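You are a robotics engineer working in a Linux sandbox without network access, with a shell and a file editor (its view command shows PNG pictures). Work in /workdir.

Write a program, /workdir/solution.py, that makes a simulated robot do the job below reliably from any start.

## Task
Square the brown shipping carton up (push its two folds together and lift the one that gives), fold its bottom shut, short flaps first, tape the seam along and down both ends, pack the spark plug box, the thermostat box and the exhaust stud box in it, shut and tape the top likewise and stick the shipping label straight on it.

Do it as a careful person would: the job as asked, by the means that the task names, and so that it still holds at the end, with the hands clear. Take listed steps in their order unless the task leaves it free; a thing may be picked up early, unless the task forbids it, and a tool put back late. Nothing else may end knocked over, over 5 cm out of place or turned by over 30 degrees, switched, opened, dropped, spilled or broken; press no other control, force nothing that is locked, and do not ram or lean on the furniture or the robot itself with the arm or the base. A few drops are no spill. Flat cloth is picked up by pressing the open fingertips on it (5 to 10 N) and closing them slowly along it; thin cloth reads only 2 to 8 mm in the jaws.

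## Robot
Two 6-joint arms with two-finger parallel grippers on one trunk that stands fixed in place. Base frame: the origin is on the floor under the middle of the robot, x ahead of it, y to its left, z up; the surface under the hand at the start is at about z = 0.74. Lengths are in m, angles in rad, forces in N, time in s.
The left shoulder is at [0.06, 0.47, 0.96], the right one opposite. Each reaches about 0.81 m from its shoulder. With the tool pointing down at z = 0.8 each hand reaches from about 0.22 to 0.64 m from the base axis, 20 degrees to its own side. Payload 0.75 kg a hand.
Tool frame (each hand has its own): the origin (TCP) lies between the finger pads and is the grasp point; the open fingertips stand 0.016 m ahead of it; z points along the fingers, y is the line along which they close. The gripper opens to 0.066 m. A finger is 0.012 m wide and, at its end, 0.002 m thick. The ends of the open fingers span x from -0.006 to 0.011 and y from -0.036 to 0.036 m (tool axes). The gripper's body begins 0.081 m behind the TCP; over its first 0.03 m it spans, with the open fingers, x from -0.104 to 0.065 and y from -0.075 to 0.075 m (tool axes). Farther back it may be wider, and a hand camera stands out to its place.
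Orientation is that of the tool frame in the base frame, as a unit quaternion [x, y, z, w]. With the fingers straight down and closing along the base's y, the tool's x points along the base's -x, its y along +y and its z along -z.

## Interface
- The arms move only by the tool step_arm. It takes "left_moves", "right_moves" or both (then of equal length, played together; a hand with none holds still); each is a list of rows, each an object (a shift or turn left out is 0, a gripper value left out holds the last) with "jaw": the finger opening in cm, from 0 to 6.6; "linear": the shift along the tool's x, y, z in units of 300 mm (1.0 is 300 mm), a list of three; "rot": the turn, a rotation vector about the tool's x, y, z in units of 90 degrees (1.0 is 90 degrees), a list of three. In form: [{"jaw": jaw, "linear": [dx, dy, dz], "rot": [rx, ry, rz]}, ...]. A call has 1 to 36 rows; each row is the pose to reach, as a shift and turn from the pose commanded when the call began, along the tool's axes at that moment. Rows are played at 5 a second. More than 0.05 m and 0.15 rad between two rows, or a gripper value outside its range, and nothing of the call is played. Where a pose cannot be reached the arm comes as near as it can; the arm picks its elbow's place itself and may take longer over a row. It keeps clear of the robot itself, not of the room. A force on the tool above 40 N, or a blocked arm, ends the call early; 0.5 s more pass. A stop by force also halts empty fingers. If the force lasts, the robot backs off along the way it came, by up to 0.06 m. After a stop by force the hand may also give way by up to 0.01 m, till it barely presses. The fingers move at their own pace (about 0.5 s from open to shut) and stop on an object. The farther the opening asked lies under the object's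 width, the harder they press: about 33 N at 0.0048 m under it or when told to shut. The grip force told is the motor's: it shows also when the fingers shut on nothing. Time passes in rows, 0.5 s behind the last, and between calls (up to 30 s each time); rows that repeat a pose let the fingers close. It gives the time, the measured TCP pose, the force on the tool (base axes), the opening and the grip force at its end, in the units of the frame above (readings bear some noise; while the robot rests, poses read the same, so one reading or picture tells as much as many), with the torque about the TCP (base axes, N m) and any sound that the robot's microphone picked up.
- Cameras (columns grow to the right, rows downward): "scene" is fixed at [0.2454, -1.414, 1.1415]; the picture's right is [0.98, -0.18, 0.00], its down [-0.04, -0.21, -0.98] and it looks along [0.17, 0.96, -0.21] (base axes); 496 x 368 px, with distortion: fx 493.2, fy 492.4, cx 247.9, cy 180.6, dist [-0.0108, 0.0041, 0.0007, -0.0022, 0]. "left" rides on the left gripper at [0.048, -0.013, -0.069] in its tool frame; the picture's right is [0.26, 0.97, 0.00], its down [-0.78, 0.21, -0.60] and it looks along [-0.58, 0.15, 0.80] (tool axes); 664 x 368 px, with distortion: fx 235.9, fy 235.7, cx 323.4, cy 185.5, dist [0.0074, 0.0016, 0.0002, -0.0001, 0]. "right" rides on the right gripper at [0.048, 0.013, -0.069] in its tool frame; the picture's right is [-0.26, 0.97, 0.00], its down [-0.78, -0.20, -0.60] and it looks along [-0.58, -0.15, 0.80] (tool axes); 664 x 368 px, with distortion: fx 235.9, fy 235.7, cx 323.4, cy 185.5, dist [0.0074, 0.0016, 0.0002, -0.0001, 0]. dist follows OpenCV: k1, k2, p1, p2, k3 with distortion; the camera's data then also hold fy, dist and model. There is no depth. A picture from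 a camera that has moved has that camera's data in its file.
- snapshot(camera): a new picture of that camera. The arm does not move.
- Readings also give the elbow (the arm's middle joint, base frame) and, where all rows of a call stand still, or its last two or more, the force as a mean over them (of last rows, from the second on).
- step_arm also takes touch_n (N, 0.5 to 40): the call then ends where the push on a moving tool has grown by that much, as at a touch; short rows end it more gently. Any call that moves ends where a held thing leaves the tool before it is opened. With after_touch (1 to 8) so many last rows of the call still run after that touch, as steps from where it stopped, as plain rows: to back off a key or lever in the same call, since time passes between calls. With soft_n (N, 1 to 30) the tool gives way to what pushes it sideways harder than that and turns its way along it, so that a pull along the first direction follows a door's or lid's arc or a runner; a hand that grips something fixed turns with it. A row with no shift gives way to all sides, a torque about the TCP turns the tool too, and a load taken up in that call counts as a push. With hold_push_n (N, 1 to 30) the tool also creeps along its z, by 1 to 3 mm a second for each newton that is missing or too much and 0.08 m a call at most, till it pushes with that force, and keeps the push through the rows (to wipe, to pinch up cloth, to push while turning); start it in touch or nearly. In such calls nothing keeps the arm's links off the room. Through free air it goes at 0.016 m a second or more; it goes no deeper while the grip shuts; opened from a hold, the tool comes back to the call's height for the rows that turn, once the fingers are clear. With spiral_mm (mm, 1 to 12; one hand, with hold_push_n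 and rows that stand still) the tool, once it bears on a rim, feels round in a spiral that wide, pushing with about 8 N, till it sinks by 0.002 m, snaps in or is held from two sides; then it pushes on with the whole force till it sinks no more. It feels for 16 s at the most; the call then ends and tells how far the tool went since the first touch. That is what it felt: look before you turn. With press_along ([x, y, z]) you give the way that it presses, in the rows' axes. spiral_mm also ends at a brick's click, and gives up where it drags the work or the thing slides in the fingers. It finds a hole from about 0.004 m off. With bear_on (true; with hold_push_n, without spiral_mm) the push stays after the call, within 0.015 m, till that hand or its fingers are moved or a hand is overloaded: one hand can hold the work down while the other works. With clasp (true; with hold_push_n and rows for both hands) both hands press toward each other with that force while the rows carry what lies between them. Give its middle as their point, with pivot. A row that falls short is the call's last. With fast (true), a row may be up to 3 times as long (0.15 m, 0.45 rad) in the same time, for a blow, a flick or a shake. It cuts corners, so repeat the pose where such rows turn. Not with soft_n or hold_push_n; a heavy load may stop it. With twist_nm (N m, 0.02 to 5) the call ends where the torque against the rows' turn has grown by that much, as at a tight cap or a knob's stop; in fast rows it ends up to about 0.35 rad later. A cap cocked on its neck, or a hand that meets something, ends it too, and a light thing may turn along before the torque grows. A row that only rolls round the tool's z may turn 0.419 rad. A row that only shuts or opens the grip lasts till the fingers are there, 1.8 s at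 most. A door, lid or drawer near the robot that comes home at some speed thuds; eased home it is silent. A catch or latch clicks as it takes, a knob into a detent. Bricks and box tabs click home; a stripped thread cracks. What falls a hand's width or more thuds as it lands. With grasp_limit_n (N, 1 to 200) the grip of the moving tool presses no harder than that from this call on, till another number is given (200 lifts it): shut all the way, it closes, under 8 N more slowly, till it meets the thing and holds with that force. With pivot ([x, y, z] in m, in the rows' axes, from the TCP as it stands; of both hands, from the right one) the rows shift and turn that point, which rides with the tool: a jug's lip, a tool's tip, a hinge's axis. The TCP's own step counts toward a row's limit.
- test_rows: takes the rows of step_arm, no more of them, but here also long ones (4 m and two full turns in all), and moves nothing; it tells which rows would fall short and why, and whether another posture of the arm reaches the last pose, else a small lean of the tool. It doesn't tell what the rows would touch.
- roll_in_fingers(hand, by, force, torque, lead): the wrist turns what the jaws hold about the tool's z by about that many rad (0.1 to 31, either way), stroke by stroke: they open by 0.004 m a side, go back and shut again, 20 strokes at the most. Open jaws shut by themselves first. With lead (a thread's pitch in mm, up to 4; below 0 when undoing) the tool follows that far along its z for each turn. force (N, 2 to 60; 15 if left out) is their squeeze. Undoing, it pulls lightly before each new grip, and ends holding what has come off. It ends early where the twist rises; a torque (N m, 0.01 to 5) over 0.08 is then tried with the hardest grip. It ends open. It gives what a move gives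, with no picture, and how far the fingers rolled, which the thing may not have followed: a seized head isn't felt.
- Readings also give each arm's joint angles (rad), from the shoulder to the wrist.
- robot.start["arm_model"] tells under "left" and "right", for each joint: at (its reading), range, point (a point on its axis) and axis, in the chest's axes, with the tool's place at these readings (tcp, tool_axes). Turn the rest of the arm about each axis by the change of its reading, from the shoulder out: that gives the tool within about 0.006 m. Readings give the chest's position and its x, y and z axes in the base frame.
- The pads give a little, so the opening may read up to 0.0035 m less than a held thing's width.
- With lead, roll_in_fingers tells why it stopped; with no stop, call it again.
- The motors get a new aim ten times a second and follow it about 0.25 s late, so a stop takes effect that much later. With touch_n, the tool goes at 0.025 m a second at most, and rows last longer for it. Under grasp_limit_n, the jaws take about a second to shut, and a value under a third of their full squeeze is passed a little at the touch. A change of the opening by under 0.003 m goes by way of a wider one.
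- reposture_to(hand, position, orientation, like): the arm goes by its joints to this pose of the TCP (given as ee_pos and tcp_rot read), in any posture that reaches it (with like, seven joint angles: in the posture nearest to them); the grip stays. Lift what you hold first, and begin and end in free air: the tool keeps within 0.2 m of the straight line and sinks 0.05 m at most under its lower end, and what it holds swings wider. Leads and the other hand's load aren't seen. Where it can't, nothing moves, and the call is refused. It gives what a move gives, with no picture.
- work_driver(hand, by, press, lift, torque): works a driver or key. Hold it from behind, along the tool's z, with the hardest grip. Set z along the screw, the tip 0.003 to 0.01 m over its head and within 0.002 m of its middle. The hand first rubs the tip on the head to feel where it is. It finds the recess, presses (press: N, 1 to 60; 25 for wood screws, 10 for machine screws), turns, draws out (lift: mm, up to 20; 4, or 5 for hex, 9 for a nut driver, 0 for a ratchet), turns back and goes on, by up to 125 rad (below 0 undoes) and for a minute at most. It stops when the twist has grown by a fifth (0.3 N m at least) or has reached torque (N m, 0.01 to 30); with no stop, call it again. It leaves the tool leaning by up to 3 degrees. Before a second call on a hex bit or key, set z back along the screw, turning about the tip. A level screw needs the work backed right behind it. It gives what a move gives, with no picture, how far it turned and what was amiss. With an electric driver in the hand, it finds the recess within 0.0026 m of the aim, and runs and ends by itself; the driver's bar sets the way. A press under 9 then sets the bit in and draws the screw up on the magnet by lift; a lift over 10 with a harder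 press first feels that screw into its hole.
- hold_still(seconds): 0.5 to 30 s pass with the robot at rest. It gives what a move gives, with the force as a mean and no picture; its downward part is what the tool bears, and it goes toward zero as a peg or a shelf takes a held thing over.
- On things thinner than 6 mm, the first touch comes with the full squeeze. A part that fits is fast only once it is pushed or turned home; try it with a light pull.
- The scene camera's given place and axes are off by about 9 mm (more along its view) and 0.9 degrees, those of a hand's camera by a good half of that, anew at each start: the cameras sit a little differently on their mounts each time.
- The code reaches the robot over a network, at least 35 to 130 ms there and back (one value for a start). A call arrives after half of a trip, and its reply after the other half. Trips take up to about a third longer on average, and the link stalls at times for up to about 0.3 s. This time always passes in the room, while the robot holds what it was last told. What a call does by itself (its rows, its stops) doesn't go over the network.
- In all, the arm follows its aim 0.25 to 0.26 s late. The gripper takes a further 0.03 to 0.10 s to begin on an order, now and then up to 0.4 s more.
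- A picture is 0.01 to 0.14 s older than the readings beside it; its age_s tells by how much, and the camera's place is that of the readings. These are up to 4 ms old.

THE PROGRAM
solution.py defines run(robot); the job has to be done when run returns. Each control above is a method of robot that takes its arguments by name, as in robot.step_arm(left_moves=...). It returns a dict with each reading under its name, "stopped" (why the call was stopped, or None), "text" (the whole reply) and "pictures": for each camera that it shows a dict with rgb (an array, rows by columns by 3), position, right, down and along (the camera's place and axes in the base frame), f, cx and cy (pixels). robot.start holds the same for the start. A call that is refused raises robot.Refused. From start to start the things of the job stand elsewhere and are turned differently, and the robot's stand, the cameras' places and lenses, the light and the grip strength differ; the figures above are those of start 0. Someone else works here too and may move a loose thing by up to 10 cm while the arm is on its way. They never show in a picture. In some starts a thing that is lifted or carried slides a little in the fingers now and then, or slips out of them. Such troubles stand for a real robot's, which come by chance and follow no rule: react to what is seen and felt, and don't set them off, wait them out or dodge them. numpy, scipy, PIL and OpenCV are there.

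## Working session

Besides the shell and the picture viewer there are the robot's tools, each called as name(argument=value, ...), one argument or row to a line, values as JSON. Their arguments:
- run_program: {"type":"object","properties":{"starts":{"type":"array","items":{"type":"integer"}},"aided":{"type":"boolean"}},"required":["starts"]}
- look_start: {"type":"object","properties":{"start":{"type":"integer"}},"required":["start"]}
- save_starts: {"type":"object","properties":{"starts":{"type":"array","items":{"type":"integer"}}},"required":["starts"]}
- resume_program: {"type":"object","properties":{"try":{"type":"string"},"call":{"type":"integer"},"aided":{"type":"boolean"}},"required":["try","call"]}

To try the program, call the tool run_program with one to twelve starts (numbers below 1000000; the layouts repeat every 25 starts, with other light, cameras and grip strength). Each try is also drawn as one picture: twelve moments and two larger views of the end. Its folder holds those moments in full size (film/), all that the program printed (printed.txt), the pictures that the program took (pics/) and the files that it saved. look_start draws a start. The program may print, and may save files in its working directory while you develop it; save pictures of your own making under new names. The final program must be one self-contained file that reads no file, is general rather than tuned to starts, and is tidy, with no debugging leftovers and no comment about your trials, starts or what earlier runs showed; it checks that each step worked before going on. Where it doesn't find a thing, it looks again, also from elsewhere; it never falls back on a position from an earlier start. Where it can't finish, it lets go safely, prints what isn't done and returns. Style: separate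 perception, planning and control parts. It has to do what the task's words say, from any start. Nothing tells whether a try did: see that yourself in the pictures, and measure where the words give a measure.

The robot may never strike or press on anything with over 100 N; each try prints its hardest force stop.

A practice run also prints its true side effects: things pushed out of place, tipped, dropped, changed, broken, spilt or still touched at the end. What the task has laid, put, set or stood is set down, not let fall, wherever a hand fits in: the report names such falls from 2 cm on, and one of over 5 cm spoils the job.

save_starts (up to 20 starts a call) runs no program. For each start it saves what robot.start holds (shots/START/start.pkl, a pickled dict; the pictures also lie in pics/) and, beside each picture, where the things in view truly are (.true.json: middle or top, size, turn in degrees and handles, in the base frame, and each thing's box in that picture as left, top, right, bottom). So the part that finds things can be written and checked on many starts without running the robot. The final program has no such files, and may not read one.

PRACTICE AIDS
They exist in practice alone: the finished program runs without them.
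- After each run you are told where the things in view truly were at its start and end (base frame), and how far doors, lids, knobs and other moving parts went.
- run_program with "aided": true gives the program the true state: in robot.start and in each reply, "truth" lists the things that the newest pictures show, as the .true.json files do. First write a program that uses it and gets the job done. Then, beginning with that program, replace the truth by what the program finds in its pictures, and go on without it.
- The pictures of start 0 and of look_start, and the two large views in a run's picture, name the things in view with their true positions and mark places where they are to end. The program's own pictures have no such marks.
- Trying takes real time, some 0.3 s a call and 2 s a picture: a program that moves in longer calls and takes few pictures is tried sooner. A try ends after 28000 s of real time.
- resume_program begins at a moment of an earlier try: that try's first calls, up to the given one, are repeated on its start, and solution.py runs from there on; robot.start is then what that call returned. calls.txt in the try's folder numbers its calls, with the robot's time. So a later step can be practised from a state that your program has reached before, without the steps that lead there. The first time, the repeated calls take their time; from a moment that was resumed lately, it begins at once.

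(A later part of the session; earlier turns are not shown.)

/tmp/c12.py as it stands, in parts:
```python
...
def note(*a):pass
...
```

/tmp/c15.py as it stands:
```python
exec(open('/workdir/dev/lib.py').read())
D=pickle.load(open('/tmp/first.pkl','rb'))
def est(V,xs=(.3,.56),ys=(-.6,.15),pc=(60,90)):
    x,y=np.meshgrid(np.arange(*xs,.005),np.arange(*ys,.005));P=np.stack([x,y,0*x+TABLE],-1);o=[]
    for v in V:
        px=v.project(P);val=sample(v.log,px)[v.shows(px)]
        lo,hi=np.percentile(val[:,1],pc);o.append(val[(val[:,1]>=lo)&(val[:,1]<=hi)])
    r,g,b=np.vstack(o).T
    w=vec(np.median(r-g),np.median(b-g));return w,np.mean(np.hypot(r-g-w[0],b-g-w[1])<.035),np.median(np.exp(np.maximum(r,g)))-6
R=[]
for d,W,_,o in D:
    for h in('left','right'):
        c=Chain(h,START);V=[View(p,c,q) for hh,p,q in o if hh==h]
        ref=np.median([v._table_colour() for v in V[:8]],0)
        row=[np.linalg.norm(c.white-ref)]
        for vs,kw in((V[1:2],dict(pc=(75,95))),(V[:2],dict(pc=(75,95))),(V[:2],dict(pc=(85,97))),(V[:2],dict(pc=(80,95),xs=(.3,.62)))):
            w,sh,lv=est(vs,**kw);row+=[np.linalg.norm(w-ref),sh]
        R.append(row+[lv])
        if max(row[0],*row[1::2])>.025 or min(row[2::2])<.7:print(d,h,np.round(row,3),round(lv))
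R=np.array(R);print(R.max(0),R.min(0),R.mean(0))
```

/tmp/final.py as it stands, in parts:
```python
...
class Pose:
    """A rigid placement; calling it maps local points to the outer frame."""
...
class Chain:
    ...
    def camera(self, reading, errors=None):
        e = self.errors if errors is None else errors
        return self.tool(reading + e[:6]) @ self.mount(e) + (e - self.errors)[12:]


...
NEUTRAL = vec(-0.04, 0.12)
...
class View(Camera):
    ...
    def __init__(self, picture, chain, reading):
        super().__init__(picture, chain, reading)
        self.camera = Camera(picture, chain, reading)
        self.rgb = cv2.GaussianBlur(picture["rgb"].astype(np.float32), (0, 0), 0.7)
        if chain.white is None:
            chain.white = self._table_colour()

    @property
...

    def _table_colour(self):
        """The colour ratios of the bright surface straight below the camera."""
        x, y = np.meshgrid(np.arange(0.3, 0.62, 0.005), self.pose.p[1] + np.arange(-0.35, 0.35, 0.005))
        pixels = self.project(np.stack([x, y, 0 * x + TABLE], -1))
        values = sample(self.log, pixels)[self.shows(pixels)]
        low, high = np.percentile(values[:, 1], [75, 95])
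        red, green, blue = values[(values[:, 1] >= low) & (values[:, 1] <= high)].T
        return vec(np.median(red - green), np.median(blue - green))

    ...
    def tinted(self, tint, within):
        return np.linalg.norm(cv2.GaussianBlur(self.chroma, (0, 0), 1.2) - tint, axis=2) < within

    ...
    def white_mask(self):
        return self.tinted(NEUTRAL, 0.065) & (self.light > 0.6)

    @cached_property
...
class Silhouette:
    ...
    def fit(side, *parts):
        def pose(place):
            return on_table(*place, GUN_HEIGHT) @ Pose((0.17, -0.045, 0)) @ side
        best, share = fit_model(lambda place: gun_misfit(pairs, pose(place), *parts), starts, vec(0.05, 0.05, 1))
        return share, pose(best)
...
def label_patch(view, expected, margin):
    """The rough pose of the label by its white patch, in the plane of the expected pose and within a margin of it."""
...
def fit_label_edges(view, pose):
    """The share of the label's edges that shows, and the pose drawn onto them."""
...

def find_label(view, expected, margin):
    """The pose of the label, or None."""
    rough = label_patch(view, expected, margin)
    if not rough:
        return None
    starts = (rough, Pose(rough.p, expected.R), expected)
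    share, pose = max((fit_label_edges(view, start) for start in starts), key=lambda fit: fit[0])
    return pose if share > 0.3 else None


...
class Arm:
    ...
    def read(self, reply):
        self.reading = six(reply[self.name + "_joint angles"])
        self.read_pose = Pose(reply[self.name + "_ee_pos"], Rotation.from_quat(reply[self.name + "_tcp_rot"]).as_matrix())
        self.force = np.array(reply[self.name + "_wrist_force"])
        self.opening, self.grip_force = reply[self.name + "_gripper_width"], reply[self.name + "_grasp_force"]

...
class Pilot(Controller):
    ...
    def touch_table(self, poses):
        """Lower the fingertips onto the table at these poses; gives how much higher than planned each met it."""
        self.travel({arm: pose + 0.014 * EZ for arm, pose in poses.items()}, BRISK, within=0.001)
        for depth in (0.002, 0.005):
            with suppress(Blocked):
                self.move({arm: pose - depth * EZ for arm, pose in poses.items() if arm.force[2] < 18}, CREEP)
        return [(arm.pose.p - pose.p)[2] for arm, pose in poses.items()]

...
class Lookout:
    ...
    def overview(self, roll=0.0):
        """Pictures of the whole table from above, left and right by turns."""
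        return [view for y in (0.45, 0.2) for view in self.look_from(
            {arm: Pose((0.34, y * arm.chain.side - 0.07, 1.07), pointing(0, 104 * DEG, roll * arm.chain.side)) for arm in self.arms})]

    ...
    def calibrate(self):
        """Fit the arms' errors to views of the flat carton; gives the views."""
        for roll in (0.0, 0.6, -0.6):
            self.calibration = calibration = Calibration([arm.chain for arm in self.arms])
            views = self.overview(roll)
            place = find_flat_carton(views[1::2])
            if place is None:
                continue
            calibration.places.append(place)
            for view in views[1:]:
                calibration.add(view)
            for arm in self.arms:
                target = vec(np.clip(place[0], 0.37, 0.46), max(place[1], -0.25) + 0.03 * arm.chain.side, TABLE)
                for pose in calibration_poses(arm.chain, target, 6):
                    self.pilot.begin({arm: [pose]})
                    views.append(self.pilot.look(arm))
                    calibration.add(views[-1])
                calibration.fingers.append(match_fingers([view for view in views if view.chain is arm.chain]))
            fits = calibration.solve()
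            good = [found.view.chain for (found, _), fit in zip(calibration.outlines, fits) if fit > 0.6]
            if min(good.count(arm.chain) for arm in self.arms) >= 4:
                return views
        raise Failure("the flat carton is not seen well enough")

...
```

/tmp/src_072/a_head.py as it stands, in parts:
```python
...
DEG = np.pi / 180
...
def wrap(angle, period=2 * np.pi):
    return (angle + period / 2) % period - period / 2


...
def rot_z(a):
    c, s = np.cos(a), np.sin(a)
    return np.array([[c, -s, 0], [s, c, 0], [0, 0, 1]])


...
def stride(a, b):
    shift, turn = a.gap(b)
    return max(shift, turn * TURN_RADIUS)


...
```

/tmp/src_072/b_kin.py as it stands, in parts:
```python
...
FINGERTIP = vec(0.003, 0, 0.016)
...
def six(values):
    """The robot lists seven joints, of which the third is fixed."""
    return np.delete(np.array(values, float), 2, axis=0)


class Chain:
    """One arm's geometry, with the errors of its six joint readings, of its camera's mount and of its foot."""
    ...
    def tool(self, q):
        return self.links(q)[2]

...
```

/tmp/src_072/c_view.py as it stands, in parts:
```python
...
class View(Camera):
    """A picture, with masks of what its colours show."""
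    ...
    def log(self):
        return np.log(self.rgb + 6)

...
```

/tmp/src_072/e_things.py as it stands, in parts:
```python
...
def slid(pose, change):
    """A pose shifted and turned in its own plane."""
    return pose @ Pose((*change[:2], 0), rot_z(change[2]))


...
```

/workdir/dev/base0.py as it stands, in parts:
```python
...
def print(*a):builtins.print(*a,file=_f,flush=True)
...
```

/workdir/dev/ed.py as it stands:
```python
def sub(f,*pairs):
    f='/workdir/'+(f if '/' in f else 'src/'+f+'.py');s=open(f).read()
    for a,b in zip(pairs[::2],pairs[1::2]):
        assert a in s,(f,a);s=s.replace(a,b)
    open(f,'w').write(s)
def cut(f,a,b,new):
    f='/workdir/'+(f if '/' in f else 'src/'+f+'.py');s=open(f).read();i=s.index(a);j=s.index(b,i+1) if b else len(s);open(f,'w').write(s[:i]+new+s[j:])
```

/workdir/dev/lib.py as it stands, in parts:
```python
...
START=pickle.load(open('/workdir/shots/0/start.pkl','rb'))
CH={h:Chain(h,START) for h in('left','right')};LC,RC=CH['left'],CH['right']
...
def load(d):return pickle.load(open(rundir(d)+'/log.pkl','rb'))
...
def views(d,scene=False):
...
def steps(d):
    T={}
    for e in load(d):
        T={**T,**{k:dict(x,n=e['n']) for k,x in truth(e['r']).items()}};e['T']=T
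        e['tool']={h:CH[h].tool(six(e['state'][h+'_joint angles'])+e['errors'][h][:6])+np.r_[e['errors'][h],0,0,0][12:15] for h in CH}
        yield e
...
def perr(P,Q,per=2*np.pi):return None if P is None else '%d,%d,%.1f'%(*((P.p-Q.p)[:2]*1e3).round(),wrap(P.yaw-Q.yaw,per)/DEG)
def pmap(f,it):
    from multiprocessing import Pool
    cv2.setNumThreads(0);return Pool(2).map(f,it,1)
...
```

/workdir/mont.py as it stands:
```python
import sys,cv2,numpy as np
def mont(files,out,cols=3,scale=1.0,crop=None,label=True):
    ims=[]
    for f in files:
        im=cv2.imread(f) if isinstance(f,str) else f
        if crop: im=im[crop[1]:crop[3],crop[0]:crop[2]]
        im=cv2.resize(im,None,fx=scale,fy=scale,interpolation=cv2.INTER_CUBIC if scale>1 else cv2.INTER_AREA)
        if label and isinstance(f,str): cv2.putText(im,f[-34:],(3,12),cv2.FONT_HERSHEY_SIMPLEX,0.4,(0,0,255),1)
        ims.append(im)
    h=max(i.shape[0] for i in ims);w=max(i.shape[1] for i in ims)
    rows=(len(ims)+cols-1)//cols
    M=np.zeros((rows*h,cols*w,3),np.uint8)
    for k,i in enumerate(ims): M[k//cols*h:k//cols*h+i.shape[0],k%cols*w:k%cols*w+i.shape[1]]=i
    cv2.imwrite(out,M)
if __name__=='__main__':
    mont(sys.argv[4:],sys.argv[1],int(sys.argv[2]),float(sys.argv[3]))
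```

```bash
cd /workdir; cat > /tmp/e1.py <<'E'
exec(open('/workdir/dev/ed.py').read())
sub('c_view','''        if chain.white is None:
            chain.white = self._table_colour()
''','',
'''    def _table_colour(self):
        """The colour ratios of the bright surface straight below the camera."""
        x, y = np.meshgrid(np.arange(0.3, 0.62, 0.005), self.pose.p[1] + np.arange(-0.35, 0.35, 0.005))
''','''    def table_colour(self):
        """The colour ratios of the bright surface in front of the robot."""
        x, y = np.meshgrid(np.arange(0.3, 0.56, 0.005), np.arange(-0.6, 0.2, 0.005))
''','[75, 95]','[80, 95]',
'''        return self.tinted(NEUTRAL, 0.065) & (self.light > 0.6)
''','''        return self.tinted(NEUTRAL, 0.065) & (self.light > 0.6) | (self.rgb.min(2) > 248)
''')
sub('n_look','''            views = self.overview(roll)
''','''            views = self.overview(roll)
            for view in views[2:]:
                view.chain.white = view.table_colour()
''')
cut('e_things','def find_label(',None,'''def find_label(view, expected, margin):
    """The pose of the label by its edges or, where too little of them shows, by its patch; or None."""
    rough = label_patch(view, expected, margin)
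    starts = [expected, rough, Pose(rough.p, expected.R)] if rough else [expected]
    share, pose = max((fit_label_edges(view, start) for start in starts), key=lambda fit: fit[0])
    note("label share", round(share, 2))
    return pose if share > (0.65 if rough else 0.8) else rough
''')
E
python3 /tmp/e1.py; sed -i 's/v._table_colour()/v.table_colour()/; s/row=\[np.linalg.norm(c.white-ref)\]/row=[np.linalg.norm(V[1].table_colour()-ref)]/' /tmp/c15.py; python3 /tmp/c15.py; cat dev/dry1.py; sed -n 1,60p dev/dry.py; cat dev/final.py; cat mk.sh
```

```text
055_start28 right [0.002 0.004 0.918 0.005 0.973 0.03  0.922 0.015 0.977] 211
068_start36 left [0.006 0.021 0.615 0.009 0.676 0.003 0.788 0.002 0.73 ] 170
068_start37 left [0.009 0.015 0.62  0.008 0.739 0.005 0.948 0.008 0.774] 184
[  0.0182   0.0222   0.9956   0.0166   0.9964   0.0295   0.9982   0.0172   0.9992 246.811 ] [  0.0001   0.0002   0.6149   0.0003   0.6759   0.0002   0.7491   0.0004   0.7301 143.3931] [  0.0048   0.0062   0.9068   0.0045   0.9026   0.0063   0.9471   0.0053   0.9346 198.0707]
exec(open('/workdir/dev/lib.py').read())
import traceback
def probe(*a):pass
def where(): return '<'.join('%s:%d'%(f.name,f.lineno) for f in traceback.extract_tb(sys.exc_info()[2])[:0:-1])
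def job(s):
    global note
    out=[];note=lambda *a:out.append(' '.join(map(str,a))) if a[0]!='TAPE' else 0
    W=pickle.load(open('/workdir/worlds/%d.pkl'%s,'rb'))
    class Fake:
        Refused=RuntimeError;start=START;t=0;n=0;p=0;hops=0
        def step_arm(s,**k):
            r={k:v for k,v in START.items() if 'reach' not in k};s.t+=.6+.2*len(k.get('left_moves',[]));s.n+=1;r['stopped']=None;r['heard']='snap rip';r['left_wrist_force']=[0,0,18]
            for a in J.arms:
                r[a.name+'_joint angles']=list(np.insert(a.goal,2,0));w=0;tip=a.aim(FINGERTIP)
                r[a.name+'_ee_pos']=a.aim.p;r[a.name+'_tcp_rot']=Rotation.from_matrix(a.aim.R).as_quat()
                for b in J.world.goods.values():
                    if b.distance(tip)<0:w=b.size[0]
                if J.world.gun and GUN.at(J.world.gun).distance(tip)<.01:w=.022
                if a.jaw==0 and 0<a.opening<.06 and not w and getattr(a,'held',0):w=a.opening
                if a.jaw==0 and not w and J.world.carton and J.world.carton.panels()[6].distance(tip)<.03 and not J.world.carton.upright:w=.003
                a.held=w if a.jaw==0 else 0
                r[a.name+'_gripper_width']=max(a.jaw,w)
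            return r
        def reposture_to(s,**k):s.hops+=1;s.t+=2;return s.step_arm()
    R=Fake();J=Job(R);L=J.lookout;w=J.world
    def look(arm):J.pilot.play();R.p+=1
    J.pilot.look=look
    def survey():w.__dict__.update({k:v for k,v in W.__dict__.items()});L.calibration=Calibration([]);L.calibration.places.append(vec(*W.flat.p[:2],W.flat.yaw));L.calibration.relocate=lambda v:True
    L.survey=survey
    G=globals();G['track_carton']=lambda v,g,gun,t:(g[0],0);G['carton_has_moved']=lambda *a:False;G['gun_lies_at']=G['shows_in_carton']=lambda *a:True;G['track_gun']=lambda v,e:e;G['measure_tape']=lambda *a:[.06,.06]
    G['find_goods']=lambda name,views,table,floor=0:w.goods.get(name) if not floor else Block(w.carton.pose,GOODS[name][1]);G['find_gun']=lambda v,table:w.gun;G['find_feeder']=lambda v,table:w.feeder;G['find_label']=lambda v,expected,m:expected
    G['roller_aside']=lambda *a:0
    def clasp(plan,sq):
        J.pilot.move({a:plan.clasp(a,0,.012) for a in J.arms});J.pilot.move({a:plan.clasp(a,0,-.004) for a in J.arms});return -.004
    J.pilot.clasp=clasp
    exec(open('/workdir/dev/dry_patch.py').read(),{**G,**locals()})
    t0=time.time();ts=[]
    try:
        for k,(what,step) in enumerate(J.steps()):J.insist(step,1);ts.append(round(R.t))
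    except Exception as e:out.append('END %d %s %r'%(k,where(),e))
    if not J.manoeuvres:return str((s,out))
    out.insert(0,'merit %.1f %s'%(min(m.merit(w.furniture) for m in J.manoeuvres),' '.join(perr(p,Pose())[:-2] for p in(J.squaring_station,J.folding_station,J.taping_station,w.carton.pose))))
    return '%d: %s calls %d pics %d hops %d cpu %d %s'%(s,ts[-1],R.n,R.p,R.hops,time.time()-t0,' '.join(out[:1]+out[1:][-1:]))
print(*pmap(job,list(map(int,sys.argv[1:])) or sorted(int(f[:-4]) for f in os.listdir('/workdir/worlds'))),sep='\n')
import os,sys,pickle
os.makedirs('/tmp/dry',exist_ok=True);os.chdir('/tmp/dry');open('out.txt','w')
G={'__name__':'sol'};exec(compile(open('/workdir/solution.py').read(),'/workdir/solution.py','exec'),G)
import numpy as np
d,ck=G['RESUME'];L=pickle.load(open(f'/workdir/runs/{d}/log.pkl','rb'))
class Fake:
    Refused=RuntimeError
    start=dict({k:v for k,v in L[-1]['state'].items() if 'reach' not in k},pictures={})
    t=1.
    def step_arm(s,**k):
        r=dict(s.start);s.t+=0.6+0.2*len(k.get('left_moves',[]));r['time_s']=s.t;r['stopped']=None
        for a in G['JOB'].arms:
            r[a.name+'_joint angles']=list(np.insert(a.goal,2,0));r[a.name+'_gripper_width']=max(a.jaw,float(os.environ.get('W',0.003)))
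        return r
    hold_still=reposture_to=step_arm
    def snapshot(s,camera):
        for e in L[::-1]:
            if camera in e['r']['pictures']:return dict(pictures=e['r']['pictures'])
        return dict(pictures=pickle.load(open('/workdir/shots/0/start.pkl','rb'))['pictures'])
G['run'](Fake());o=open('out.txt').read();o=''.join(l+'\n' for l in o.split('\n') if 'text taken' not in l and l);print(o[o.index('Traceback'):][-900:] if 'Traceback' in o else o[-int(os.environ.get('N',40)):])
if os.environ.get('Q'):
    for e in G['SPY'].log:
        if e['kind']=='step_arm':print(e['n'],*[np.degrees(q).round().astype(int) for q in e['aim'].values()])
# builds the clean solution.py from src
import glob,ast,re,collections,sys
src=''.join(open(f).read() for f in sorted(glob.glob('/workdir/src/*.py')))
lines=src.split('\n');drop=set()
for n in ast.walk(ast.parse(src)):
    if isinstance(n,ast.Expr) and isinstance(n.value,ast.Call) and getattr(n.value.func,'id','') in('probe','note','scene'):
        drop|=set(range(n.lineno-1,n.end_lineno))
src='\n'.join(l for i,l in enumerate(lines) if i not in drop)
src=re.sub(r'\n+(# ={20,}\n# [^\n]*\n# ={20,}\n)',r'\n\n\n\1',src)
src=re.sub(r'\n{4,}','\n\n\n',src).rstrip('\n')+'\n'
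T=ast.parse(src)
use=collections.Counter()
for n in ast.walk(T):
    if isinstance(n,ast.Name) and isinstance(n.ctx,ast.Load):use[n.id]+=1
    if isinstance(n,ast.Attribute) and isinstance(n.ctx,ast.Load):use[n.attr]+=1
defs=set()
for n in ast.walk(T):
    if isinstance(n,(ast.FunctionDef,ast.ClassDef)):defs.add(n.name)
    if isinstance(n,ast.alias):defs.add(n.asname or n.name)
    if isinstance(n,ast.Attribute) and isinstance(n.ctx,ast.Store):defs.add(n.attr)
    if isinstance(n,ast.Name) and isinstance(n.ctx,ast.Store):defs.add(n.id)
print('unused:',sorted(d for d in defs if not use[d] and not d.startswith('_') and d!='run'))
import builtins
args={a.arg for n in ast.walk(T) if isinstance(n,ast.arguments) for a in n.args+n.kwonlyargs+[x for x in(n.vararg,n.kwarg) if x]}|{n.name for n in ast.walk(T) if isinstance(n,ast.ExceptHandler)}
print('undefined:',sorted({n.id for n in ast.walk(T) if isinstance(n,ast.Name)}-defs-args-set(dir(builtins))))
for f in ast.walk(T):
    if isinstance(f,ast.FunctionDef):
        st={n.id for n in ast.walk(f) if isinstance(n,ast.Name) and isinstance(n.ctx,ast.Store)}|{a.arg for a in f.args.args}|{n.name for n in ast.walk(f) if isinstance(n,ast.ExceptHandler) and n.name}
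        ld={n.id for n in ast.walk(f) if isinstance(n,ast.Name) and isinstance(n.ctx,ast.Load)}
        u=[x for x in st-ld if x not in('self','_')]
        if u:print('local unused',f.name,u)
print(len(src.split('\n')),'lines; longest',max(map(len,src.split('\n'))),'over 120:',sum(len(l)>120 for l in src.split('\n')))
open(sys.argv[1] if sys.argv[1:] else '/workdir/solution.py','w').write(src)
#!/bin/bash
# usage: mk.sh LAST [rundir:checkpoint ...]
cd /workdir; cat src/*.py dev/harness.py dev/truth.py dev/exp.py > solution.py
echo "LAST=$1;RESUME=[]" >> solution.py; shift
for a in "$@"; do d=${a%:*}; k=${a#*:}; l=$(grep "CHECKPOINT $k " runs/$d/out.txt); echo "$d $l"; echo "RESUME.append(('$d',$k,${l##* }))" >> solution.py; done
python3 -m py_compile solution.py; date +%T
```

```bash
cd /workdir; grep -n -A4 "^def stride" src/*.py; grep -n "^LENGTH" src/*.py; cat > /tmp/e2.py <<'E'
exec(open('/workdir/dev/ed.py').read())
sub('e_things','''    return pose if share > (0.65 if rough else 0.8) else rough
''','''    agrees = rough and stride(rough, pose) < 0.015
    return pose if share > (0.65 if agrees else 0.8) else rough
''')
E
python3 /tmp/e2.py; cat > /tmp/c16.py <<'E'
exec(open('/workdir/dev/lib.py').read())
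def note(*a):pass
D=pickle.load(open('/tmp/labels.pkl','rb'))
F={d:o for d,_,_,o in pickle.load(open('/tmp/first.pkl','rb'))}
def job(x):
    d,k,v,E,t=x;h=v.chain.name
    if d in F:
        p,q=[(p,q) for hh,p,q in F[d] if hh==h][1];v.chain.white=View(p,Chain(h,START),q).table_colour()
    for a in('chroma','white_mask','table_mask','dark_patches','robot_mask'):v.__dict__.pop(a,0)
    P=Pose(t['centre'],rot_z((t['yaw']+90)*DEG));m={'F':.014,'H':.04,'C':.03}[k];o=[];rng=np.random.default_rng(1)
    for i in range(5):
        E2=slid(E,rng.normal(size=3)*(.005,.005,.04)*(i>0));G=find_label(v,E2,m)
        o.append((np.nan,np.nan) if G is None else (np.linalg.norm((G.p-P.p)[:2])*1e3,abs(wrap(G.yaw-P.yaw,np.pi))/DEG))
    neg=[find_label(v,slid(E,s),m) for s in((0,.085,0),(0,-.085,0),(.12,0,0),(-.12,0,0))]
    neg=[perr(G,P,np.pi) for G in neg if G and np.linalg.norm((G.p-P.p)[:2])>.012]
    return d[-2:],k,np.array(o),neg
R=pmap(job,D)
for k in 'FHC':
    A=np.array([o for d,kk,o,n in R if kk==k]);print(k,len(A),'none',np.isnan(A[...,0]).sum(0),'max',np.nanmax(A,0).round(1).tolist())
print([(d,k,n) for d,k,o,n in R if n])
print([(d,k,o.round().tolist()) for d,k,o,n in R if not (o.max(0)<(9,3)).all()])
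E
python3 /tmp/c16.py
```

```text
src/a_head.py:124:def stride(a, b):
src/a_head.py-125-    shift, turn = a.gap(b)
src/a_head.py-126-    return max(shift, turn * TURN_RADIUS)
src/a_head.py-127-
src/a_head.py-128-
src/a_head.py:27:LENGTH, WIDTH, BOARD = 0.22, 0.15, 0.0035
F 27 none [0 0 0 0 0] max [[3.9, 1.1], [3.9, 1.1], [3.9, 1.1], [3.9, 1.1], [3.9, 1.1]]
H 23 none [0 0 0 0 0] max [[7.0, 2.1], [10.7, 5.8], [8.0, 2.1], [7.5, 2.1], [5.5, 2.1]]
C 23 none [0 0 0 0 0] max [[4.3, 0.8], [4.3, 0.8], [4.3, 0.8], [4.3, 0.7], [4.3, 0.8]]
[('45', 'H', ['-6,99,0.0']), ('52', 'F', ['53,-87,-19.4']), ('85', 'F', ['10,-105,19.4'])]
[('57', 'H', [[3.0, 1.0], [3.0, 6.0], [3.0, 1.0], [3.0, 1.0], [3.0, 1.0]]), ('89', 'H', [[4.0, 1.0], [11.0, 0.0], [8.0, 1.0], [7.0, 0.0], [4.0, 1.0]])]
```

```bash
cd /workdir; cat > /tmp/e3.py <<'E'
exec(open('/workdir/dev/ed.py').read())
sub('e_things','''    return pose if share > (0.65 if agrees else 0.8) else rough
''','''    if share > (0.65 if agrees else 0.8):
        return pose
    return rough if share > 0.45 else None
''')
E
python3 /tmp/e3.py; python3 /tmp/c16.py; grep -n -i -B3 -A4 "stop" runs/072_start81/out.txt | cut -c1-220 | head -40
```

```text
F 27 none [0 0 0 0 0] max [[3.9, 1.1], [3.9, 1.1], [3.9, 1.1], [3.9, 1.1], [3.9, 1.1]]
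H 23 none [0 0 0 0 0] max [[7.0, 2.1], [10.7, 5.8], [8.0, 2.1], [7.5, 2.1], [5.5, 2.1]]
C 23 none [0 0 0 0 0] max [[4.3, 0.8], [4.3, 0.8], [4.3, 0.8], [4.3, 0.7], [4.3, 0.8]]
[('52', 'F', ['53,-87,-19.4']), ('85', 'F', ['10,-105,19.4'])]
[('57', 'H', [[3.0, 1.0], [3.0, 6.0], [3.0, 1.0], [3.0, 1.0], [3.0, 1.0]]), ('89', 'H', [[4.0, 1.0], [11.0, 0.0], [8.0, 1.0], [7.0, 0.0], [4.0, 1.0]])]
13-[95 184s] spark (538,165,760 150) tilt 0 err -3,5,0.0
14-[98 187s] flat (392,-307,746 -129) t90 sk2 fl 0,0,0,0 err 0,1,-0.5
15-[111 211s] flat (325,-268,746 -110) t90 sk2 fl 0,0,0,0 err -1,0,-0.5
16:[116 222s] !! stopped in row 7 (right hand) the force on the tool passed its limit at 50 N (the readings are from after the stop); the commanded pose is n
17:[117 224s] !! stopped in row 3 (right hand) the force on the tool passed its limit at 48 N (the readings are from after the stop); the commanded pose is n
18-[122 233s] flat (349,-179,746 -99) t90 sk2 fl 0,0,0,0 err 1,1,-0.6
19-[134 252s] met -0.0022 0.0032 0.0018 (350,-178,747 -99) t90 sk2 fl 0,0,0,0 l lag -5,-1,-2 F -5,11,9 r lag 2,8,2 F -13,-17,10
20-[135 255s] squeezed (352,-174,749 -99) t90 sk4 fl 0,0,0,0 l lag -9,-5,-2 F -3,14,14 r lag 1,18,7 F -7,-27,-12
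21-[136 257s] lift (354,-165,769 -99) t90 sk19 fl 0,0,0,0 l lag -10,-9,-2 F 15,0,3 r lag 1,6,2 F 8,-7,-7
--
30-[149 284s] carton (354,-158,815 -98) t90 sk72 fl 1,0,0,0 err 1,1,-0.6 sk 0 fl -2,0,0,0 mm 0.040
31-[149 284s] DONE square the carton up cpu 22 11:53:25
32-[150 288s] CHECKPOINT 1 287.9
33:[156 297s] !! stopped in row 5 (left hand) the held thing left the tool; the commanded pose is now the measured one
34-[157 299s] pinched left 0.0029 (344,-152,825 -99) t82 sk66 fl 1,0,-13,0 l lag 3,2,-8 F 0,-2,-7 r lag 1,-1,0 F -10,0,-9
35-[159 305s] stood (358,19,870 -75) t2 sk71 fl 1,0,-2,0 l lag 3,1,-4 F 2,-4,7 r lag 0,0,-1 F -6,-1,-4
36-[164 311s] carton (361,20,866 -75) t0 sk71 fl 1,0,-1,0 err 1,2,-0.7 sk 1 fl -2,0,1,1 mm 0.029
37-[164 311s] DONE stand the carton up cpu 3 11:54:04
```

```bash
cd /workdir; cat > /tmp/c17.py <<'E'
exec(open('/workdir/dev/lib.py').read())
def job(d):
    ns=[int(m[1]) for l in open(d+'/out.txt') if (m:=re.match(r'\[(\d+) \d+s\].* met ',l))]
    if not ns:return d
    L=pickle.load(open(d+'/log.pkl','rb'));o=''
    for e in L:
        if ns[0]-9<=e['n']<=ns[0]-1 and e['kind']=='step_arm':
            o+=' |'+' '.join('%d/%d'%(round(1000*(CH[h].tool(six(e['state'][h+'_joint angles'])+e['errors'][h][:6]).p-CH[h].tool(e['aim'][h]).p)[2]),round(e['state'][h+'_wrist_force'][2])) for h in('left','right'))+('!' if e['r'].get('stopped') else '')
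    return d[-2:]+o
print(*pmap(job,sorted(glob.glob('/workdir/runs/072_start*'))),sep='\n')
E
python3 /tmp/c17.py
```

```text
68 |-2/5 1/6 |4/-9 -1/5 |1/5 -1/6 |-2/4 -1/5 |6/12 3/16 |8/12 6/28 |2/7 6/32 |2/5 -4/-8 |2/7 0/-9
73 |0/5 -1/6 |0/5 -1/-2 |7/13 3/17 |10/18 6/24 |4/7 6/26 |4/8 -4/-11 |4/8 0/-10 |4/8 0/-8 |4/8 0/-9
74 |0/3 0/5 |-2/2 0/6 |6/10 2/17 |8/11 5/24 |2/5 5/25 |3/5 -2/-10 |3/5 0/-9 |3/5 0/-7 |3/5 0/-7
75 |0/3 -1/4 |-1/-7 -1/-2 |2/-7 -1/-3 |6/12 2/13 |9/15 5/24 |5/6 5/25 |6/7 -4/-11 |6/7 -1/-9 |5/7 0/-10
76 |-1/4 -1/-1 |0/-7 -1/-5 |-1/-8 -1/-8 |5/12 3/23 |8/13 3/22 |1/6 3/24 |2/6 -1/-11 |2/6 -2/-10 |2/6 0/-10
78 |-1/5 0/6 |-1/3 0/6 |0/2 0/6 |7/7 3/19 |9/13 3/17 |3/6 3/20 |3/5 -5/-11 |4/4 0/-9 |4/4 0/-8
80 |-1/5 -1/6 |-1/4 -2/-6 |-1/3 -1/-8 |8/11 2/14 |10/14 5/23 |5/10 5/24 |5/9 -1/-10 |4/9 0/-8 |4/9 0/-8
81 |0/4 2/6 |0/5 0/6 |0/5 -1/4 |0/4 0/-7 |6/12 4/30 |8/15 4/29 |2/8 4/30 |2/9 0/-10 |2/7 0/-9
83 |1/6 1/5 |0/4 -1/5 |0/-9 -1/-5 |0/-9 0/-6 |5/12 2/22 |9/16 2/21 |2/6 2/23 |1/6 -1/-10 |2/6 0/-6
85 |-1/4 1/5 |2/-8 0/5 |5/12 3/20 |9/14 3/20 |1/5 3/22 |2/8 -4/-10 |2/7 1/-8 |1/6 1/-8 |1/6 -1/4
88 |-1/2 1/6 |0/6 1/6 |0/5 1/5 |6/14 2/18 |9/18 5/26 |2/8 5/29 |3/7 -1/-10
89 |-1/3 2/4 |0/5 0/7 |-1/4 -1/5 |6/12 3/13 |10/15 5/22 |4/7 5/24 |4/7 -5/-10 |4/7 -1/-8
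```

```bash
cd /workdir; sed -n '1,110p' src/k_moves.py; cat > /tmp/c18.py <<'E'
exec(open('/workdir/dev/lib.py').read())
for e in steps('072_start81'):
    if 112<=e['n']<=120 and e['kind']=='step_arm':
        s=''
        for h in CH:
            A=CH[h].tool(e['aim'][h])+e['errors'][h][12:15];P=e['tool'][h]
            s+=' %s aim %s lag %s F %s dip %d'%(h[0],(A(FINGERTIP)*1e3).round(),((A.p-P.p)*1e3).round(),np.round(e['state'][h+'_wrist_force']),np.arcsin(-P.R[2,2])/DEG)
        print(e['n'],s)
E
python3 /tmp/c18.py
```

```text
# =============================================================================
# Planning: manoeuvres
# =============================================================================

SHUT = 0.002
SPRUNG_BACK = 72 * DEG


def between(x, xs, *columns):
    """Each column's value at x."""
    return [np.interp(x, xs, column) for column in columns]


class Manoeuvre:
    """The plan of one step. ways holds each working arm's key poses and jaws its opening; cartons lists the
    shapes that the carton takes meanwhile."""
    cartons = ()

    def __init__(self, ways, jaws):
        self.ways, self.jaws = ways, jaws

    @cached_property
    def postures(self):
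        """For each arm, its ease and the wrist's bend."""
        return {arm: arm.chain.best_bend(way) for arm, way in self.ways.items()}

    @cached_property
    def volume(self):
        """The room that hands and carton take."""
        hands = [hand_spheres(self.jaws[arm]).at(pose).rows for arm, way in self.ways.items() for pose in way]
        rows = np.vstack(hands + [panel.spheres.rows for carton in self.cartons for panel in carton.panels()])
        return Spheres(rows)

    def merit(self, fixtures, at_least=-1.0):
        """1 or more if it is within easy reach and well clear of the fixtures; below 0 it is cramped."""
        ease = min(ease for ease, _ in self.postures.values()) / (10 * DEG)
        return ease if ease <= at_least else min(ease, (self.volume.gaps(fixtures).min() - 0.008) / 0.015)


class Shove:
    """A push on an edge of the flat carton, along an azimuth of its frame. Off the middle it also turns the carton."""
    GYRATION = 0.11

    def __init__(self, azimuth, aside, distance):
        self.azimuth, self.distance = azimuth, distance
        along, across, half = direction(azimuth), direction(azimuth + np.pi / 2), vec(FLAT_HALF, LONG_CREASE + FLAP, 0)
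        offset = aside * (abs(across @ half) - 0.047) + 1e-6
        self.point = offset * across - along * half
        self.pivot, self.lever = -self.GYRATION ** 2 / offset * across, offset + self.GYRATION ** 2 / offset
        self.result = self.motion(1)

    def motion(self, share):
        return Pose(self.pivot, rot_z(-share * self.distance / self.lever)) @ Pose(-self.pivot)


class Sliding(Manoeuvre):
    """Two fingertips that brush the table give the flat carton a Shove."""

    def __init__(self, arm, flat, shove, dip, roll):
        self.arm, self.flat, self.shove, self.R = arm, flat, shove, pointing(shove.azimuth, dip, roll)
        self.goal = flat @ shove.result
        self.ways = {arm: [self.push(0, 0.018) + 0.07 * EZ, self.push(0, 0.018), self.push(1), self.push(1, 0.02) + 0.05 * EZ]}
        self.jaws = {arm: JAW_OPEN}

    def push(self, share, gap=0.005):
        point = self.shove.point - gap * direction(self.shove.azimuth) - 0.001 * EZ
        return self.flat @ self.shove.motion(share) @ tips_at(point, self.R)


class Shifting(Manoeuvre):
    """Both hands press lightly on the flat carton's folds and slide it between them."""
    last = 1

    def __init__(self, arms, flat, goal, dips):
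        self.flat, self.goal, self.dips = flat, goal, dict(zip(arms, vec(*dips) * DEG))
        self.ways = {arm: [self.clasp(arm, 0, 0.015) + 0.07 * EZ, self.clasp(arm, 0, 0.012), self.clasp(arm, 0.5),
                           self.clasp(arm, 1), self.clasp(arm, 1, 0.02)] for arm in arms}
        self.jaws = dict.fromkeys(arms, JAW_OPEN)

    def clasp(self, arm, stage, gap=0.0):
        R = pointing(np.pi * (arm.name == "right"), self.dips[arm])
        return self.flat.toward(self.goal, stage) @ tips_at(vec(-arm.chain.side * (FLAT_HALF + 0.005 + gap), 0, -0.001), R)


class Squaring(Manoeuvre):
    """The left fingers stop the flat carton's low fold. One right finger pushes the raised fold against them and
    lifts it; then the other bears on the top and bends the carton past square, so that it stays open."""
    SPAN = 0.055
    LIFTING_TIP, BEARING_TIP, STOPPING_TIP = vec(0.004, -SPAN / 2, 0.016), vec(0.004, SPAN / 2 + 0.001, 0.016), vec(-0.001, 0, 0.016)

    def __init__(self, arms, flat):
        self.flat = flat
        left, right = arms
        self.ways = {left: [self.stop(0.012, 0.06), self.stop(0.012, 0.004), self.stop(0.002, 0.006, 94 * DEG)],
                     right: [self.push(0.014, 0.07), self.push(0, 0.008), *(self.lift(a * DEG) for a in (20, 45, 75, 94)),
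                             *(self.bend(stage) for stage in range(6))]}
        self.ways[left].append(self.ways[left][-1] @ Pose(-0.1 * EZ))
        self.jaws = {left: 0.06, right: self.SPAN}
        self.cartons = [lying_carton(flat, angle * DEG) for angle in (2, 90, 130)]

    @staticmethod
    def result(flat):
        return lying_carton(flat @ Pose(0.025 * EX), SPRUNG_BACK)

    def stop(self, gap, height, opened=0.0):
        R = pointing(0, np.interp(opened / DEG, (6, 45, 100), (67, 47, 41)) * DEG)
        return self.flat @ Pose(vec(-FLAT_HALF - gap, 0, height) - R @ self.STOPPING_TIP, R)

112  l aim [ 328.  430. 1044.] lag [-1. -1.  0.] F [12. -2.  4.] dip 84 r aim [ 282. -468.  809.] lag [-2.  0. -1.] F [ 3. -0.  8.] dip 75
114  l aim [ 328.  430. 1044.] lag [-0. -1. -0.] F [ 9. -2.  2.] dip 84 r aim [ 282. -468.  753.] lag [-1.  1. -1.] F [ 4. -2.  6.] dip 75
115  l aim [ 328.  430. 1044.] lag [-0. -2. -0.] F [ 8. -2.  2.] dip 84 r aim [ 282. -468.  753.] lag [-0.  0.  0.] F [2. 0. 3.] dip 75
116  l aim [ 328.  430. 1044.] lag [ 0. -2.  1.] F [ 3. -2.  3.] dip 84 r aim [ 282. -468.  737.] lag [-0.  1. -6.] F [ 0. -5.  7.] dip 74
117  l aim [ 328.  432. 1043.] lag [ 0.  0. -0.] F [-3. -2. -2.] dip 84 r aim [ 282. -468.  734.] lag [-0.  0. -9.] F [ 0. -5.  8.] dip 74
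118  l aim [ 328.  431. 1043.] lag [-0. -0. -1.] F [-2. -1. -2.] dip 84 r aim [ 356. -370.  746.] lag [-3.  1. -3.] F [-11.  -4.   3.] dip 74
119  l aim [ 328.  431. 1043.] lag [-0. -0. -1.] F [-2. -1. -1.] dip 84 r aim [ 354. -385.  789.] lag [-1. -0. -1.] F [ -3.   1. -10.] dip 75
120  l aim [270. -52. 909.] lag [-1. -5.  8.] F [-6. 16. -0.] dip 63 r aim [ 252. -247.  931.] lag [2. 2. 3.] F [ 9.  8. -2.] dip 72
```

```bash
cd /workdir; cat > /tmp/e4.py <<'E'
exec(open('/workdir/dev/ed.py').read())
sub('m_ctrl','''        for depth in (0.002, 0.005):
            with suppress(Blocked):
''','''        with suppress(Blocked):
            for depth in (-0.001, 0.002, 0.005):
''')
E
python3 /tmp/e4.py; OMP_NUM_THREADS=1 python3 dev/dry1.py 0 3 10 23; python3 dev/final.py /tmp/clean.py; awk 'length>120{print FILENAME": "FNR": "length}' src/*.py | wc -l; sed -n 1,146p src/a_head.py
```

```text
0: 919 calls 334 pics 92 hops 4 cpu 39 merit 0.5 390,-160,-90 360,20,-75 380,-185,-62 360,80,-90
3: 942 calls 335 pics 92 hops 2 cpu 31 merit 0.2 390,-180,-90 390,0,-67 400,-185,-62 400,-185,-62
10: 909 calls 334 pics 89 hops 6 cpu 42 merit 0.5 390,-180,-90 360,20,-75 360,-170,-59 360,-170,-59
23: 898 calls 330 pics 90 hops 6 cpu 29 merit 0.3 350,-160,-90 360,0,-75 360,-170,-59 360,-170,-59
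unused: []
undefined: []
3086 lines; longest 153 over 120: 54
54
"""Erect, tape, pack, close and label a shipping carton with two arms.

Parts: geometry and kinematics, perception, planning, control, and the job's steps.
Lengths are in metres and angles in radians, in the robot's base frame.
"""
import re
from contextlib import suppress
from functools import cached_property, lru_cache, partial
from itertools import islice, pairwise, product

import cv2
import numpy as np
from scipy.ndimage import binary_fill_holes, map_coordinates
from scipy.optimize import least_squares
from scipy.sparse.csgraph import dijkstra
from scipy.spatial.transform import Rotation

# =============================================================================
# Geometry
# =============================================================================

DEG = np.pi / 180
EX, EY, EZ = np.eye(3)
TABLE = 0.74

# The carton: inside length and width, board, the creases' distance from its middle, flaps.
LENGTH, WIDTH, BOARD = 0.22, 0.15, 0.0035
LONG_CREASE, SHORT_CREASE, FLAP, SLOT = 0.0507, 0.0468, 0.0763, 0.003


def vec(*values):
    return np.array(values, float)


def unit(v):
    v = np.asarray(v, float)
    return v / np.linalg.norm(v)


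def wrap(angle, period=2 * np.pi):
    return (angle + period / 2) % period - period / 2


def rot_x(a):
    c, s = np.cos(a), np.sin(a)
    return np.array([[1, 0, 0], [0, c, -s], [0, s, c]])


def rot_y(a):
    c, s = np.cos(a), np.sin(a)
    return np.array([[c, 0, s], [0, 1, 0], [-s, 0, c]])


def rot_z(a):
    c, s = np.cos(a), np.sin(a)
    return np.array([[c, -s, 0], [s, c, 0], [0, 0, 1]])


def rot(vector):
    return cv2.Rodrigues(np.array(vector, float))[0]


def rot_vector(matrix):
    return Rotation.from_matrix(matrix).as_rotvec()


def axes(z, x=None, y=None):
    """The frame with this z whose x (or y) is nearest to the one given."""
    z = unit(z)
    y = unit(np.cross(z, np.cross(y, z) if x is None else x))
    return np.column_stack([np.cross(y, z), y, z])


def heading(v):
    return np.arctan2(v[1], v[0])


def direction(azimuth, dip=0.0):
    return vec(np.cos(azimuth) * np.cos(dip), np.sin(azimuth) * np.cos(dip), -np.sin(dip))


class Pose:
    """A rigid placement; calling it maps local points to the outer frame."""

    def __init__(self, p=(0, 0, 0), R=None):
        self.p = np.array(p, float)
        self.R = np.eye(3) if R is None else R

    def __call__(self, points):
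        return np.asarray(points, float) @ self.R.T + self.p

    def __matmul__(self, other):
        return Pose(self(other.p), self.R @ other.R)

    def __add__(self, shift):
        return Pose(self.p + shift, self.R)

    def __sub__(self, shift):
        return Pose(self.p - shift, self.R)

    def inverse(self):
        return Pose(-self.p @ self.R, self.R.T)

    def local(self, points):
        return (np.asarray(points, float) - self.p) @ self.R

    def toward(self, other, share):
        turn = rot_vector(self.R.T @ other.R)
        return Pose(self.p + share * (other.p - self.p), self.R @ rot(share * turn))

    def gap(self, other):
        cosine = (np.trace(self.R.T @ other.R) - 1) / 2
        return np.linalg.norm(other.p - self.p), np.arccos(np.clip(cosine, -1, 1))

    @property
    def yaw(self):
        return heading(self.R[:, 0])


def on_table(x, y, yaw, height=0.0):
    return Pose((x, y, TABLE + height), rot_z(yaw))


def stride(a, b):
    shift, turn = a.gap(b)
    return max(shift, turn * TURN_RADIUS)


def polyline(poses):
    marks = np.cumsum([0] + [stride(a, b) + 1e-9 for a, b in zip(poses, poses[1:])])

    def path(share):
        at = np.interp(share * marks[-1], marks, np.arange(len(poses)))
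        k = min(int(at), len(poses) - 2)
        return poses[k].toward(poses[k + 1], at - k)
    return path


def span(function, start, end):
    """The path along which a function's argument goes from start to end."""
    return lambda share: function(start + share * (end - start))


class Failure(Exception):
    """A step of the job could not be done."""
```

```bash
cd /workdir; cp -r src /tmp/src_prewrap; cat > dev/wrap.py <<'E'
import glob,ast,tokenize,io
def once(src):
    L=src.split('\n');st=[];c={}
    T=list(tokenize.generate_tokens(io.StringIO(src).readline));fs=0
    for p,t in zip([None]+T,T):
        r,col=t.start
        if t.type==tokenize.FSTRING_END:fs-=1
        if st and not fs and len(L[r-1] if r<=len(L) else '')>120 and p.end[0]==r and t.type not in(tokenize.NL,tokenize.COMMENT) and (p.string==',' and not st[-1][1] or t.string in('for','if','and','or','+','&','|')):
            ind=st[-1][0]
            if p.end[1]<=120 and ind+len(L[r-1])-col<=120:
                c.setdefault(r,[]).append(((-len(st),t.string=='for' and not st[-1][1],t.string in('for','if'),p.string==',',-abs(col-95)),col,ind))
        if t.type==tokenize.FSTRING_START:fs+=1
        if t.type==tokenize.OP and t.string in'([{':st.append([t.end[1],0])
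        elif t.type==tokenize.OP and t.string in')]}':st.pop()
        elif t.string=='for' and st:st[-1][1]=1
    for r in sorted(c,reverse=True):
        _,col,ind=max(c[r]);l=L[r-1];L[r-1:r]=new=[l[:col].rstrip(),' '*ind+l[col:]]
        if ind>48:L[r-1:r+1]=[l]
    return '\n'.join(L)
for f in sorted(glob.glob('/workdir/src/*.py')):
    s=open(f).read();n=once(s);assert ast.dump(ast.parse(s))==ast.dump(ast.parse(n));open(f,'w').write(n)
E
python3 dev/wrap.py; diff -r /tmp/src_prewrap src | grep '^>' | cut -c3- ; echo ======; awk 'length>120{print substr(FILENAME,5,1)":"$0}' src/*.py
```

```text
        steps = [np.linspace(-1, 1, int(np.ceil(side / 0.035)) + (side > 0.01)) * max(0, side / 2 - radius)
                 for side in self.size]
    return Carton(flat @ Pose((WIDTH / 2 * (np.cos(skew) - 1), 0, BOARD + WIDTH / 2 * np.sin(skew)), rot_x(np.pi / 2)),
                  skew)
           Block(Pose((-0.172, 0.0345, -0.02)), (0.024, 0.021, 0.014)).corners,
           cylinder(-0.1045, 0.0625, 0.016, 0.029)[::3]]
GUN_BACK_RED = [Block(Pose((-0.239, 0.0345, 0)), (0.108, 0.021, 0.032)).edges,
                cylinder(-0.1045, 0.0625, 0.038, -0.025)[2:11]]
    silhouettes, middle = convex_silhouettes(views, lambda view: view.mask(colour), table,
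                                             floor + 0.025, size[1], 0.0006)
                          lambda x, y: framed(x - 0.015, y, 0.015, 0.21, 0.03) * (x < 0.03),
                          0.25, np.arange(-30, 31, 3) * DEG)
    e, off = fit_model(lambda e: gun_misfit([silhouettes], pose(e)), [np.zeros(6)],
                       vec(0.01, 0.0005, 0.004, 0.002, 0.08, 0.002))
    spread = vec(*vec(0.01, 0.01, 0.05) * looseness, 0.05
                 if (guess.flaps < SHUT_FLAP).all() else 0.01, *[0.05] * free.sum())
        return silhouette.view.on_plane([vec(moments["m10"], moments["m01"]) / (moments["m00"] + 1e-9)],
                                        carton.pose.p)[0]
        shift = np.mean([middle(s, s.rim, carton) - middle(s, s.view.project(corners, s.camera), carton)
                         for s in silhouettes], 0)
    changes = product((0, 0.25, -0.25, 0.5, -0.5, 0.9, -0.9), (0, 0.17, -0.17, 0.35, -0.35),
                      (0, 0.6, -0.6), (0, 0.04, -0.04, 0.09))
        needed = [gaps - 0.004 + 0.12 * np.linalg.norm(spheres.centres - end.centres, axis=1).max()
                  for end, gaps in ends]
        self.ways = {arm: [self.push(0, 0.018) + 0.07 * EZ, self.push(0, 0.018), self.push(1),
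                           self.push(1, 0.02) + 0.05 * EZ]}
                     right: [self.push(0.014, 0.07), self.push(0, 0.008),
                             *(self.lift(a * DEG) for a in (20, 45, 75, 94)),
        opened, shift, press, dip = between(stage, range(6), (94, 110, 130, 110, 90, 70),
                                            (0, 0, 0.02, 0.02, 0.02, 0.02),
        return self.right_hand(self.fold(opened * DEG) + (shift - self.SPAN, 0, BOARD - press),
                               dip * DEG, self.BEARING_TIP)
        self.ways = {arm: [astride @ Pose(-0.06 * EZ) - 0.02 * EZ, astride,
                           *(self.hold(share) for share in np.linspace(0, 1, 6)),
        self.ways = {arm: [self.push(arm, self.start, 0.016) + 0.06 * EZ, self.push(arm, self.start, 0.016),
                           self.push(arm, 0),
        self.ways = {arm: [self.push(arm, 0, 0.025) + 0.05 * EZ, self.push(arm, 0, 0.025),
                           self.push(arm, self.OVERBEND)]
        self.ways = {arm: [self.clasp(arm, 0, 0.05) + 0.04 * EZ,
                           *(self.clasp(arm, stage) for stage in range(len(poses))),
        lay = [Pose(goal(point + ahead * EX) + (hanging - sink) * EZ,
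                    pointing(goal.yaw, np.interp(sink, (0.03, hanging), dips[1:]), roll))
    places = stations(table, vec(0.36, -0.17, -59 * DEG), np.arange(0.34, 0.45, 0.02),
                      np.arange(-0.2, -0.15, 0.015), (-56, -59, -62, -65))
    places = stations(table, vec(0.36, 0, -75 * DEG), np.arange(0.3, 0.45, 0.015),
                      np.arange(-0.1, 0.05, 0.02), (-91, -83, -75, -67, -59))
    goals = [(0, station)] + [(5 * short, on_table(*(station.p - short * EY)[:2], carton.pose.yaw))
                              for short in (0.04, 0.08)]
    places = stations(table, vec(0.37, -0.18, -90 * DEG), (0.32, 0.335, *np.arange(0.35, 0.46, 0.02)),
                      (-0.22, -0.2, -0.18, -0.16), (-96, -90, -84, -76))
    manoeuvres = choose([(cost, partial(erecting, arms, fixtures, flat, station)) for cost, flat in places],
                        fixtures, "squaring")
        return min(0.012,
                   sheet.gaps(world.fixtures[len(ROBOT_STAND):]).min()) - world.table.distance(pose.p - 0.06 * EX)
    return choose([(-0.01 * (roll + 20), partial(work, roll)) for roll in range(-20, -61, -10)],
                  fixtures, "turning over")[0]
    choices = product((-0.225, -0.25), (0, 10, -10, 20, -20), (0, np.pi), (90, 72, 108, 55, 125),
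                      ((45, 90), (45, 75), (30, 60)))
    options = [(1.5 * abs(peeling.askew) + 0.01 * abs(dip - 60) + 0.05 * roll,
                partial(work, peeling, flap, turn, dip * DEG, roll))
               for peeling in peelings for flap in (1, -1) for turn in (0, np.pi) for dip in (60, 45, 80)
               for roll in (0, np.pi)]
    others = [other
              for other in world.fixtures + list(world.goods.values()) if isinstance(other, Block) and other is not box]
        self.read_pose = Pose(reply[self.name + "_ee_pos"],
                              Rotation.from_quat(reply[self.name + "_tcp_rot"]).as_matrix())
        return {"jaw": round(100 * jaw, 3), "linear": (step.p / 0.3).tolist(),
                "rot": (rot_vector(step.R) / (90 * DEG)).tolist()}
        self._call(self.robot.reposture_to, hand=arm.name, position=pose.p.tolist(),
                   like=np.insert(arm.goal, 2, 0).tolist(),
            moves = {arm.name + "_moves": [arm.row(*row) for row in column]
                     for arm, column in zip(self.arms, zip(*rows))}
        self.pilot.go({arm: [pose] for arm, pose in poses.items()},
                      jaws={arm: JAW_OPEN for arm in poses if not arm.loaded})
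            {arm: Pose((0.34, y * arm.chain.side - 0.07, 1.07), pointing(0, 104 * DEG, roll * arm.chain.side))
             for arm in self.arms})]
        flat = self.search("flat carton", lambda views: self.calibration.carton
                           if self.calibration.relocate(views) else None,
        box = self.search(name, partial(find_goods, name, table=self.world.table),
                          self.watch(place, [arm], 0.25, dip=85 * DEG))
        return any(shows_in_carton(name, *self.watch(carton.pose.p, [self.left], 0.3, carton.pose.yaw, dip * DEG),
                                   carton)
        views = self.look_from({arm: plan_view(arm, carton.top((-0.1 * arm.chain.side, 0, -0.03)),
                                               0.22, obstacles, azimuth, 60 * DEG)
            self.pilot.queue({arm: [plan.press(plan.spot.local(arm.aim(FINGERTIP))[0], 0.008), plan.press(x, 0.008)]},
                             SLOW)
======
e:    """How far beside the seam the gun's roller is, seen along the seam by the band of tape that runs onto it; or None."""
j:        if (box.size != self.box.size).any() or max(np.linalg.norm(box.pose.p - self.box.pose.p), 0.08 * abs(turn)) > 0.014:
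k:        return self.flat.toward(self.goal, stage) @ tips_at(vec(-arm.chain.side * (FLAT_HALF + 0.005 + gap), 0, -0.001), R)
k:    LIFTING_TIP, BEARING_TIP, STOPPING_TIP = vec(0.004, -SPAN / 2, 0.016), vec(0.004, SPAN / 2 + 0.001, 0.016), vec(-0.001, 0, 0.016)
k:        self.load = GUN.at(hung.inverse() @ Pose(hung.p, rot_z(gun.yaw) @ rot_y(np.pi / 2) @ rot_z(-gun.yaw) @ gun.R) @ Pose(-point))
l:    for arm, keep_clear, suits in [(arms[0], reserved, packable)] + [(arm, panels, handy) for arm in arms if not handy(box)]:
m:        """Joint angles for a pose; where the wrist would pass a limit, the tool is turned a little about the vertical."""
n:        """The tape gun, seen from straight above. If it has slipped out of the hand, it is first looked for under that."""
n:        """The pose of the label on the feeder, or None. The feeder is looked for anew if the label is not where it was."""
p:        """Carry the upright carton to a station, unless it is there or the work can be done where it is; gives the carton."""
p:            if max(shift, 0.2 * turn) < within + firmer or work and work(self.arms, carton).merit(self.world.things) > 0.3:
```

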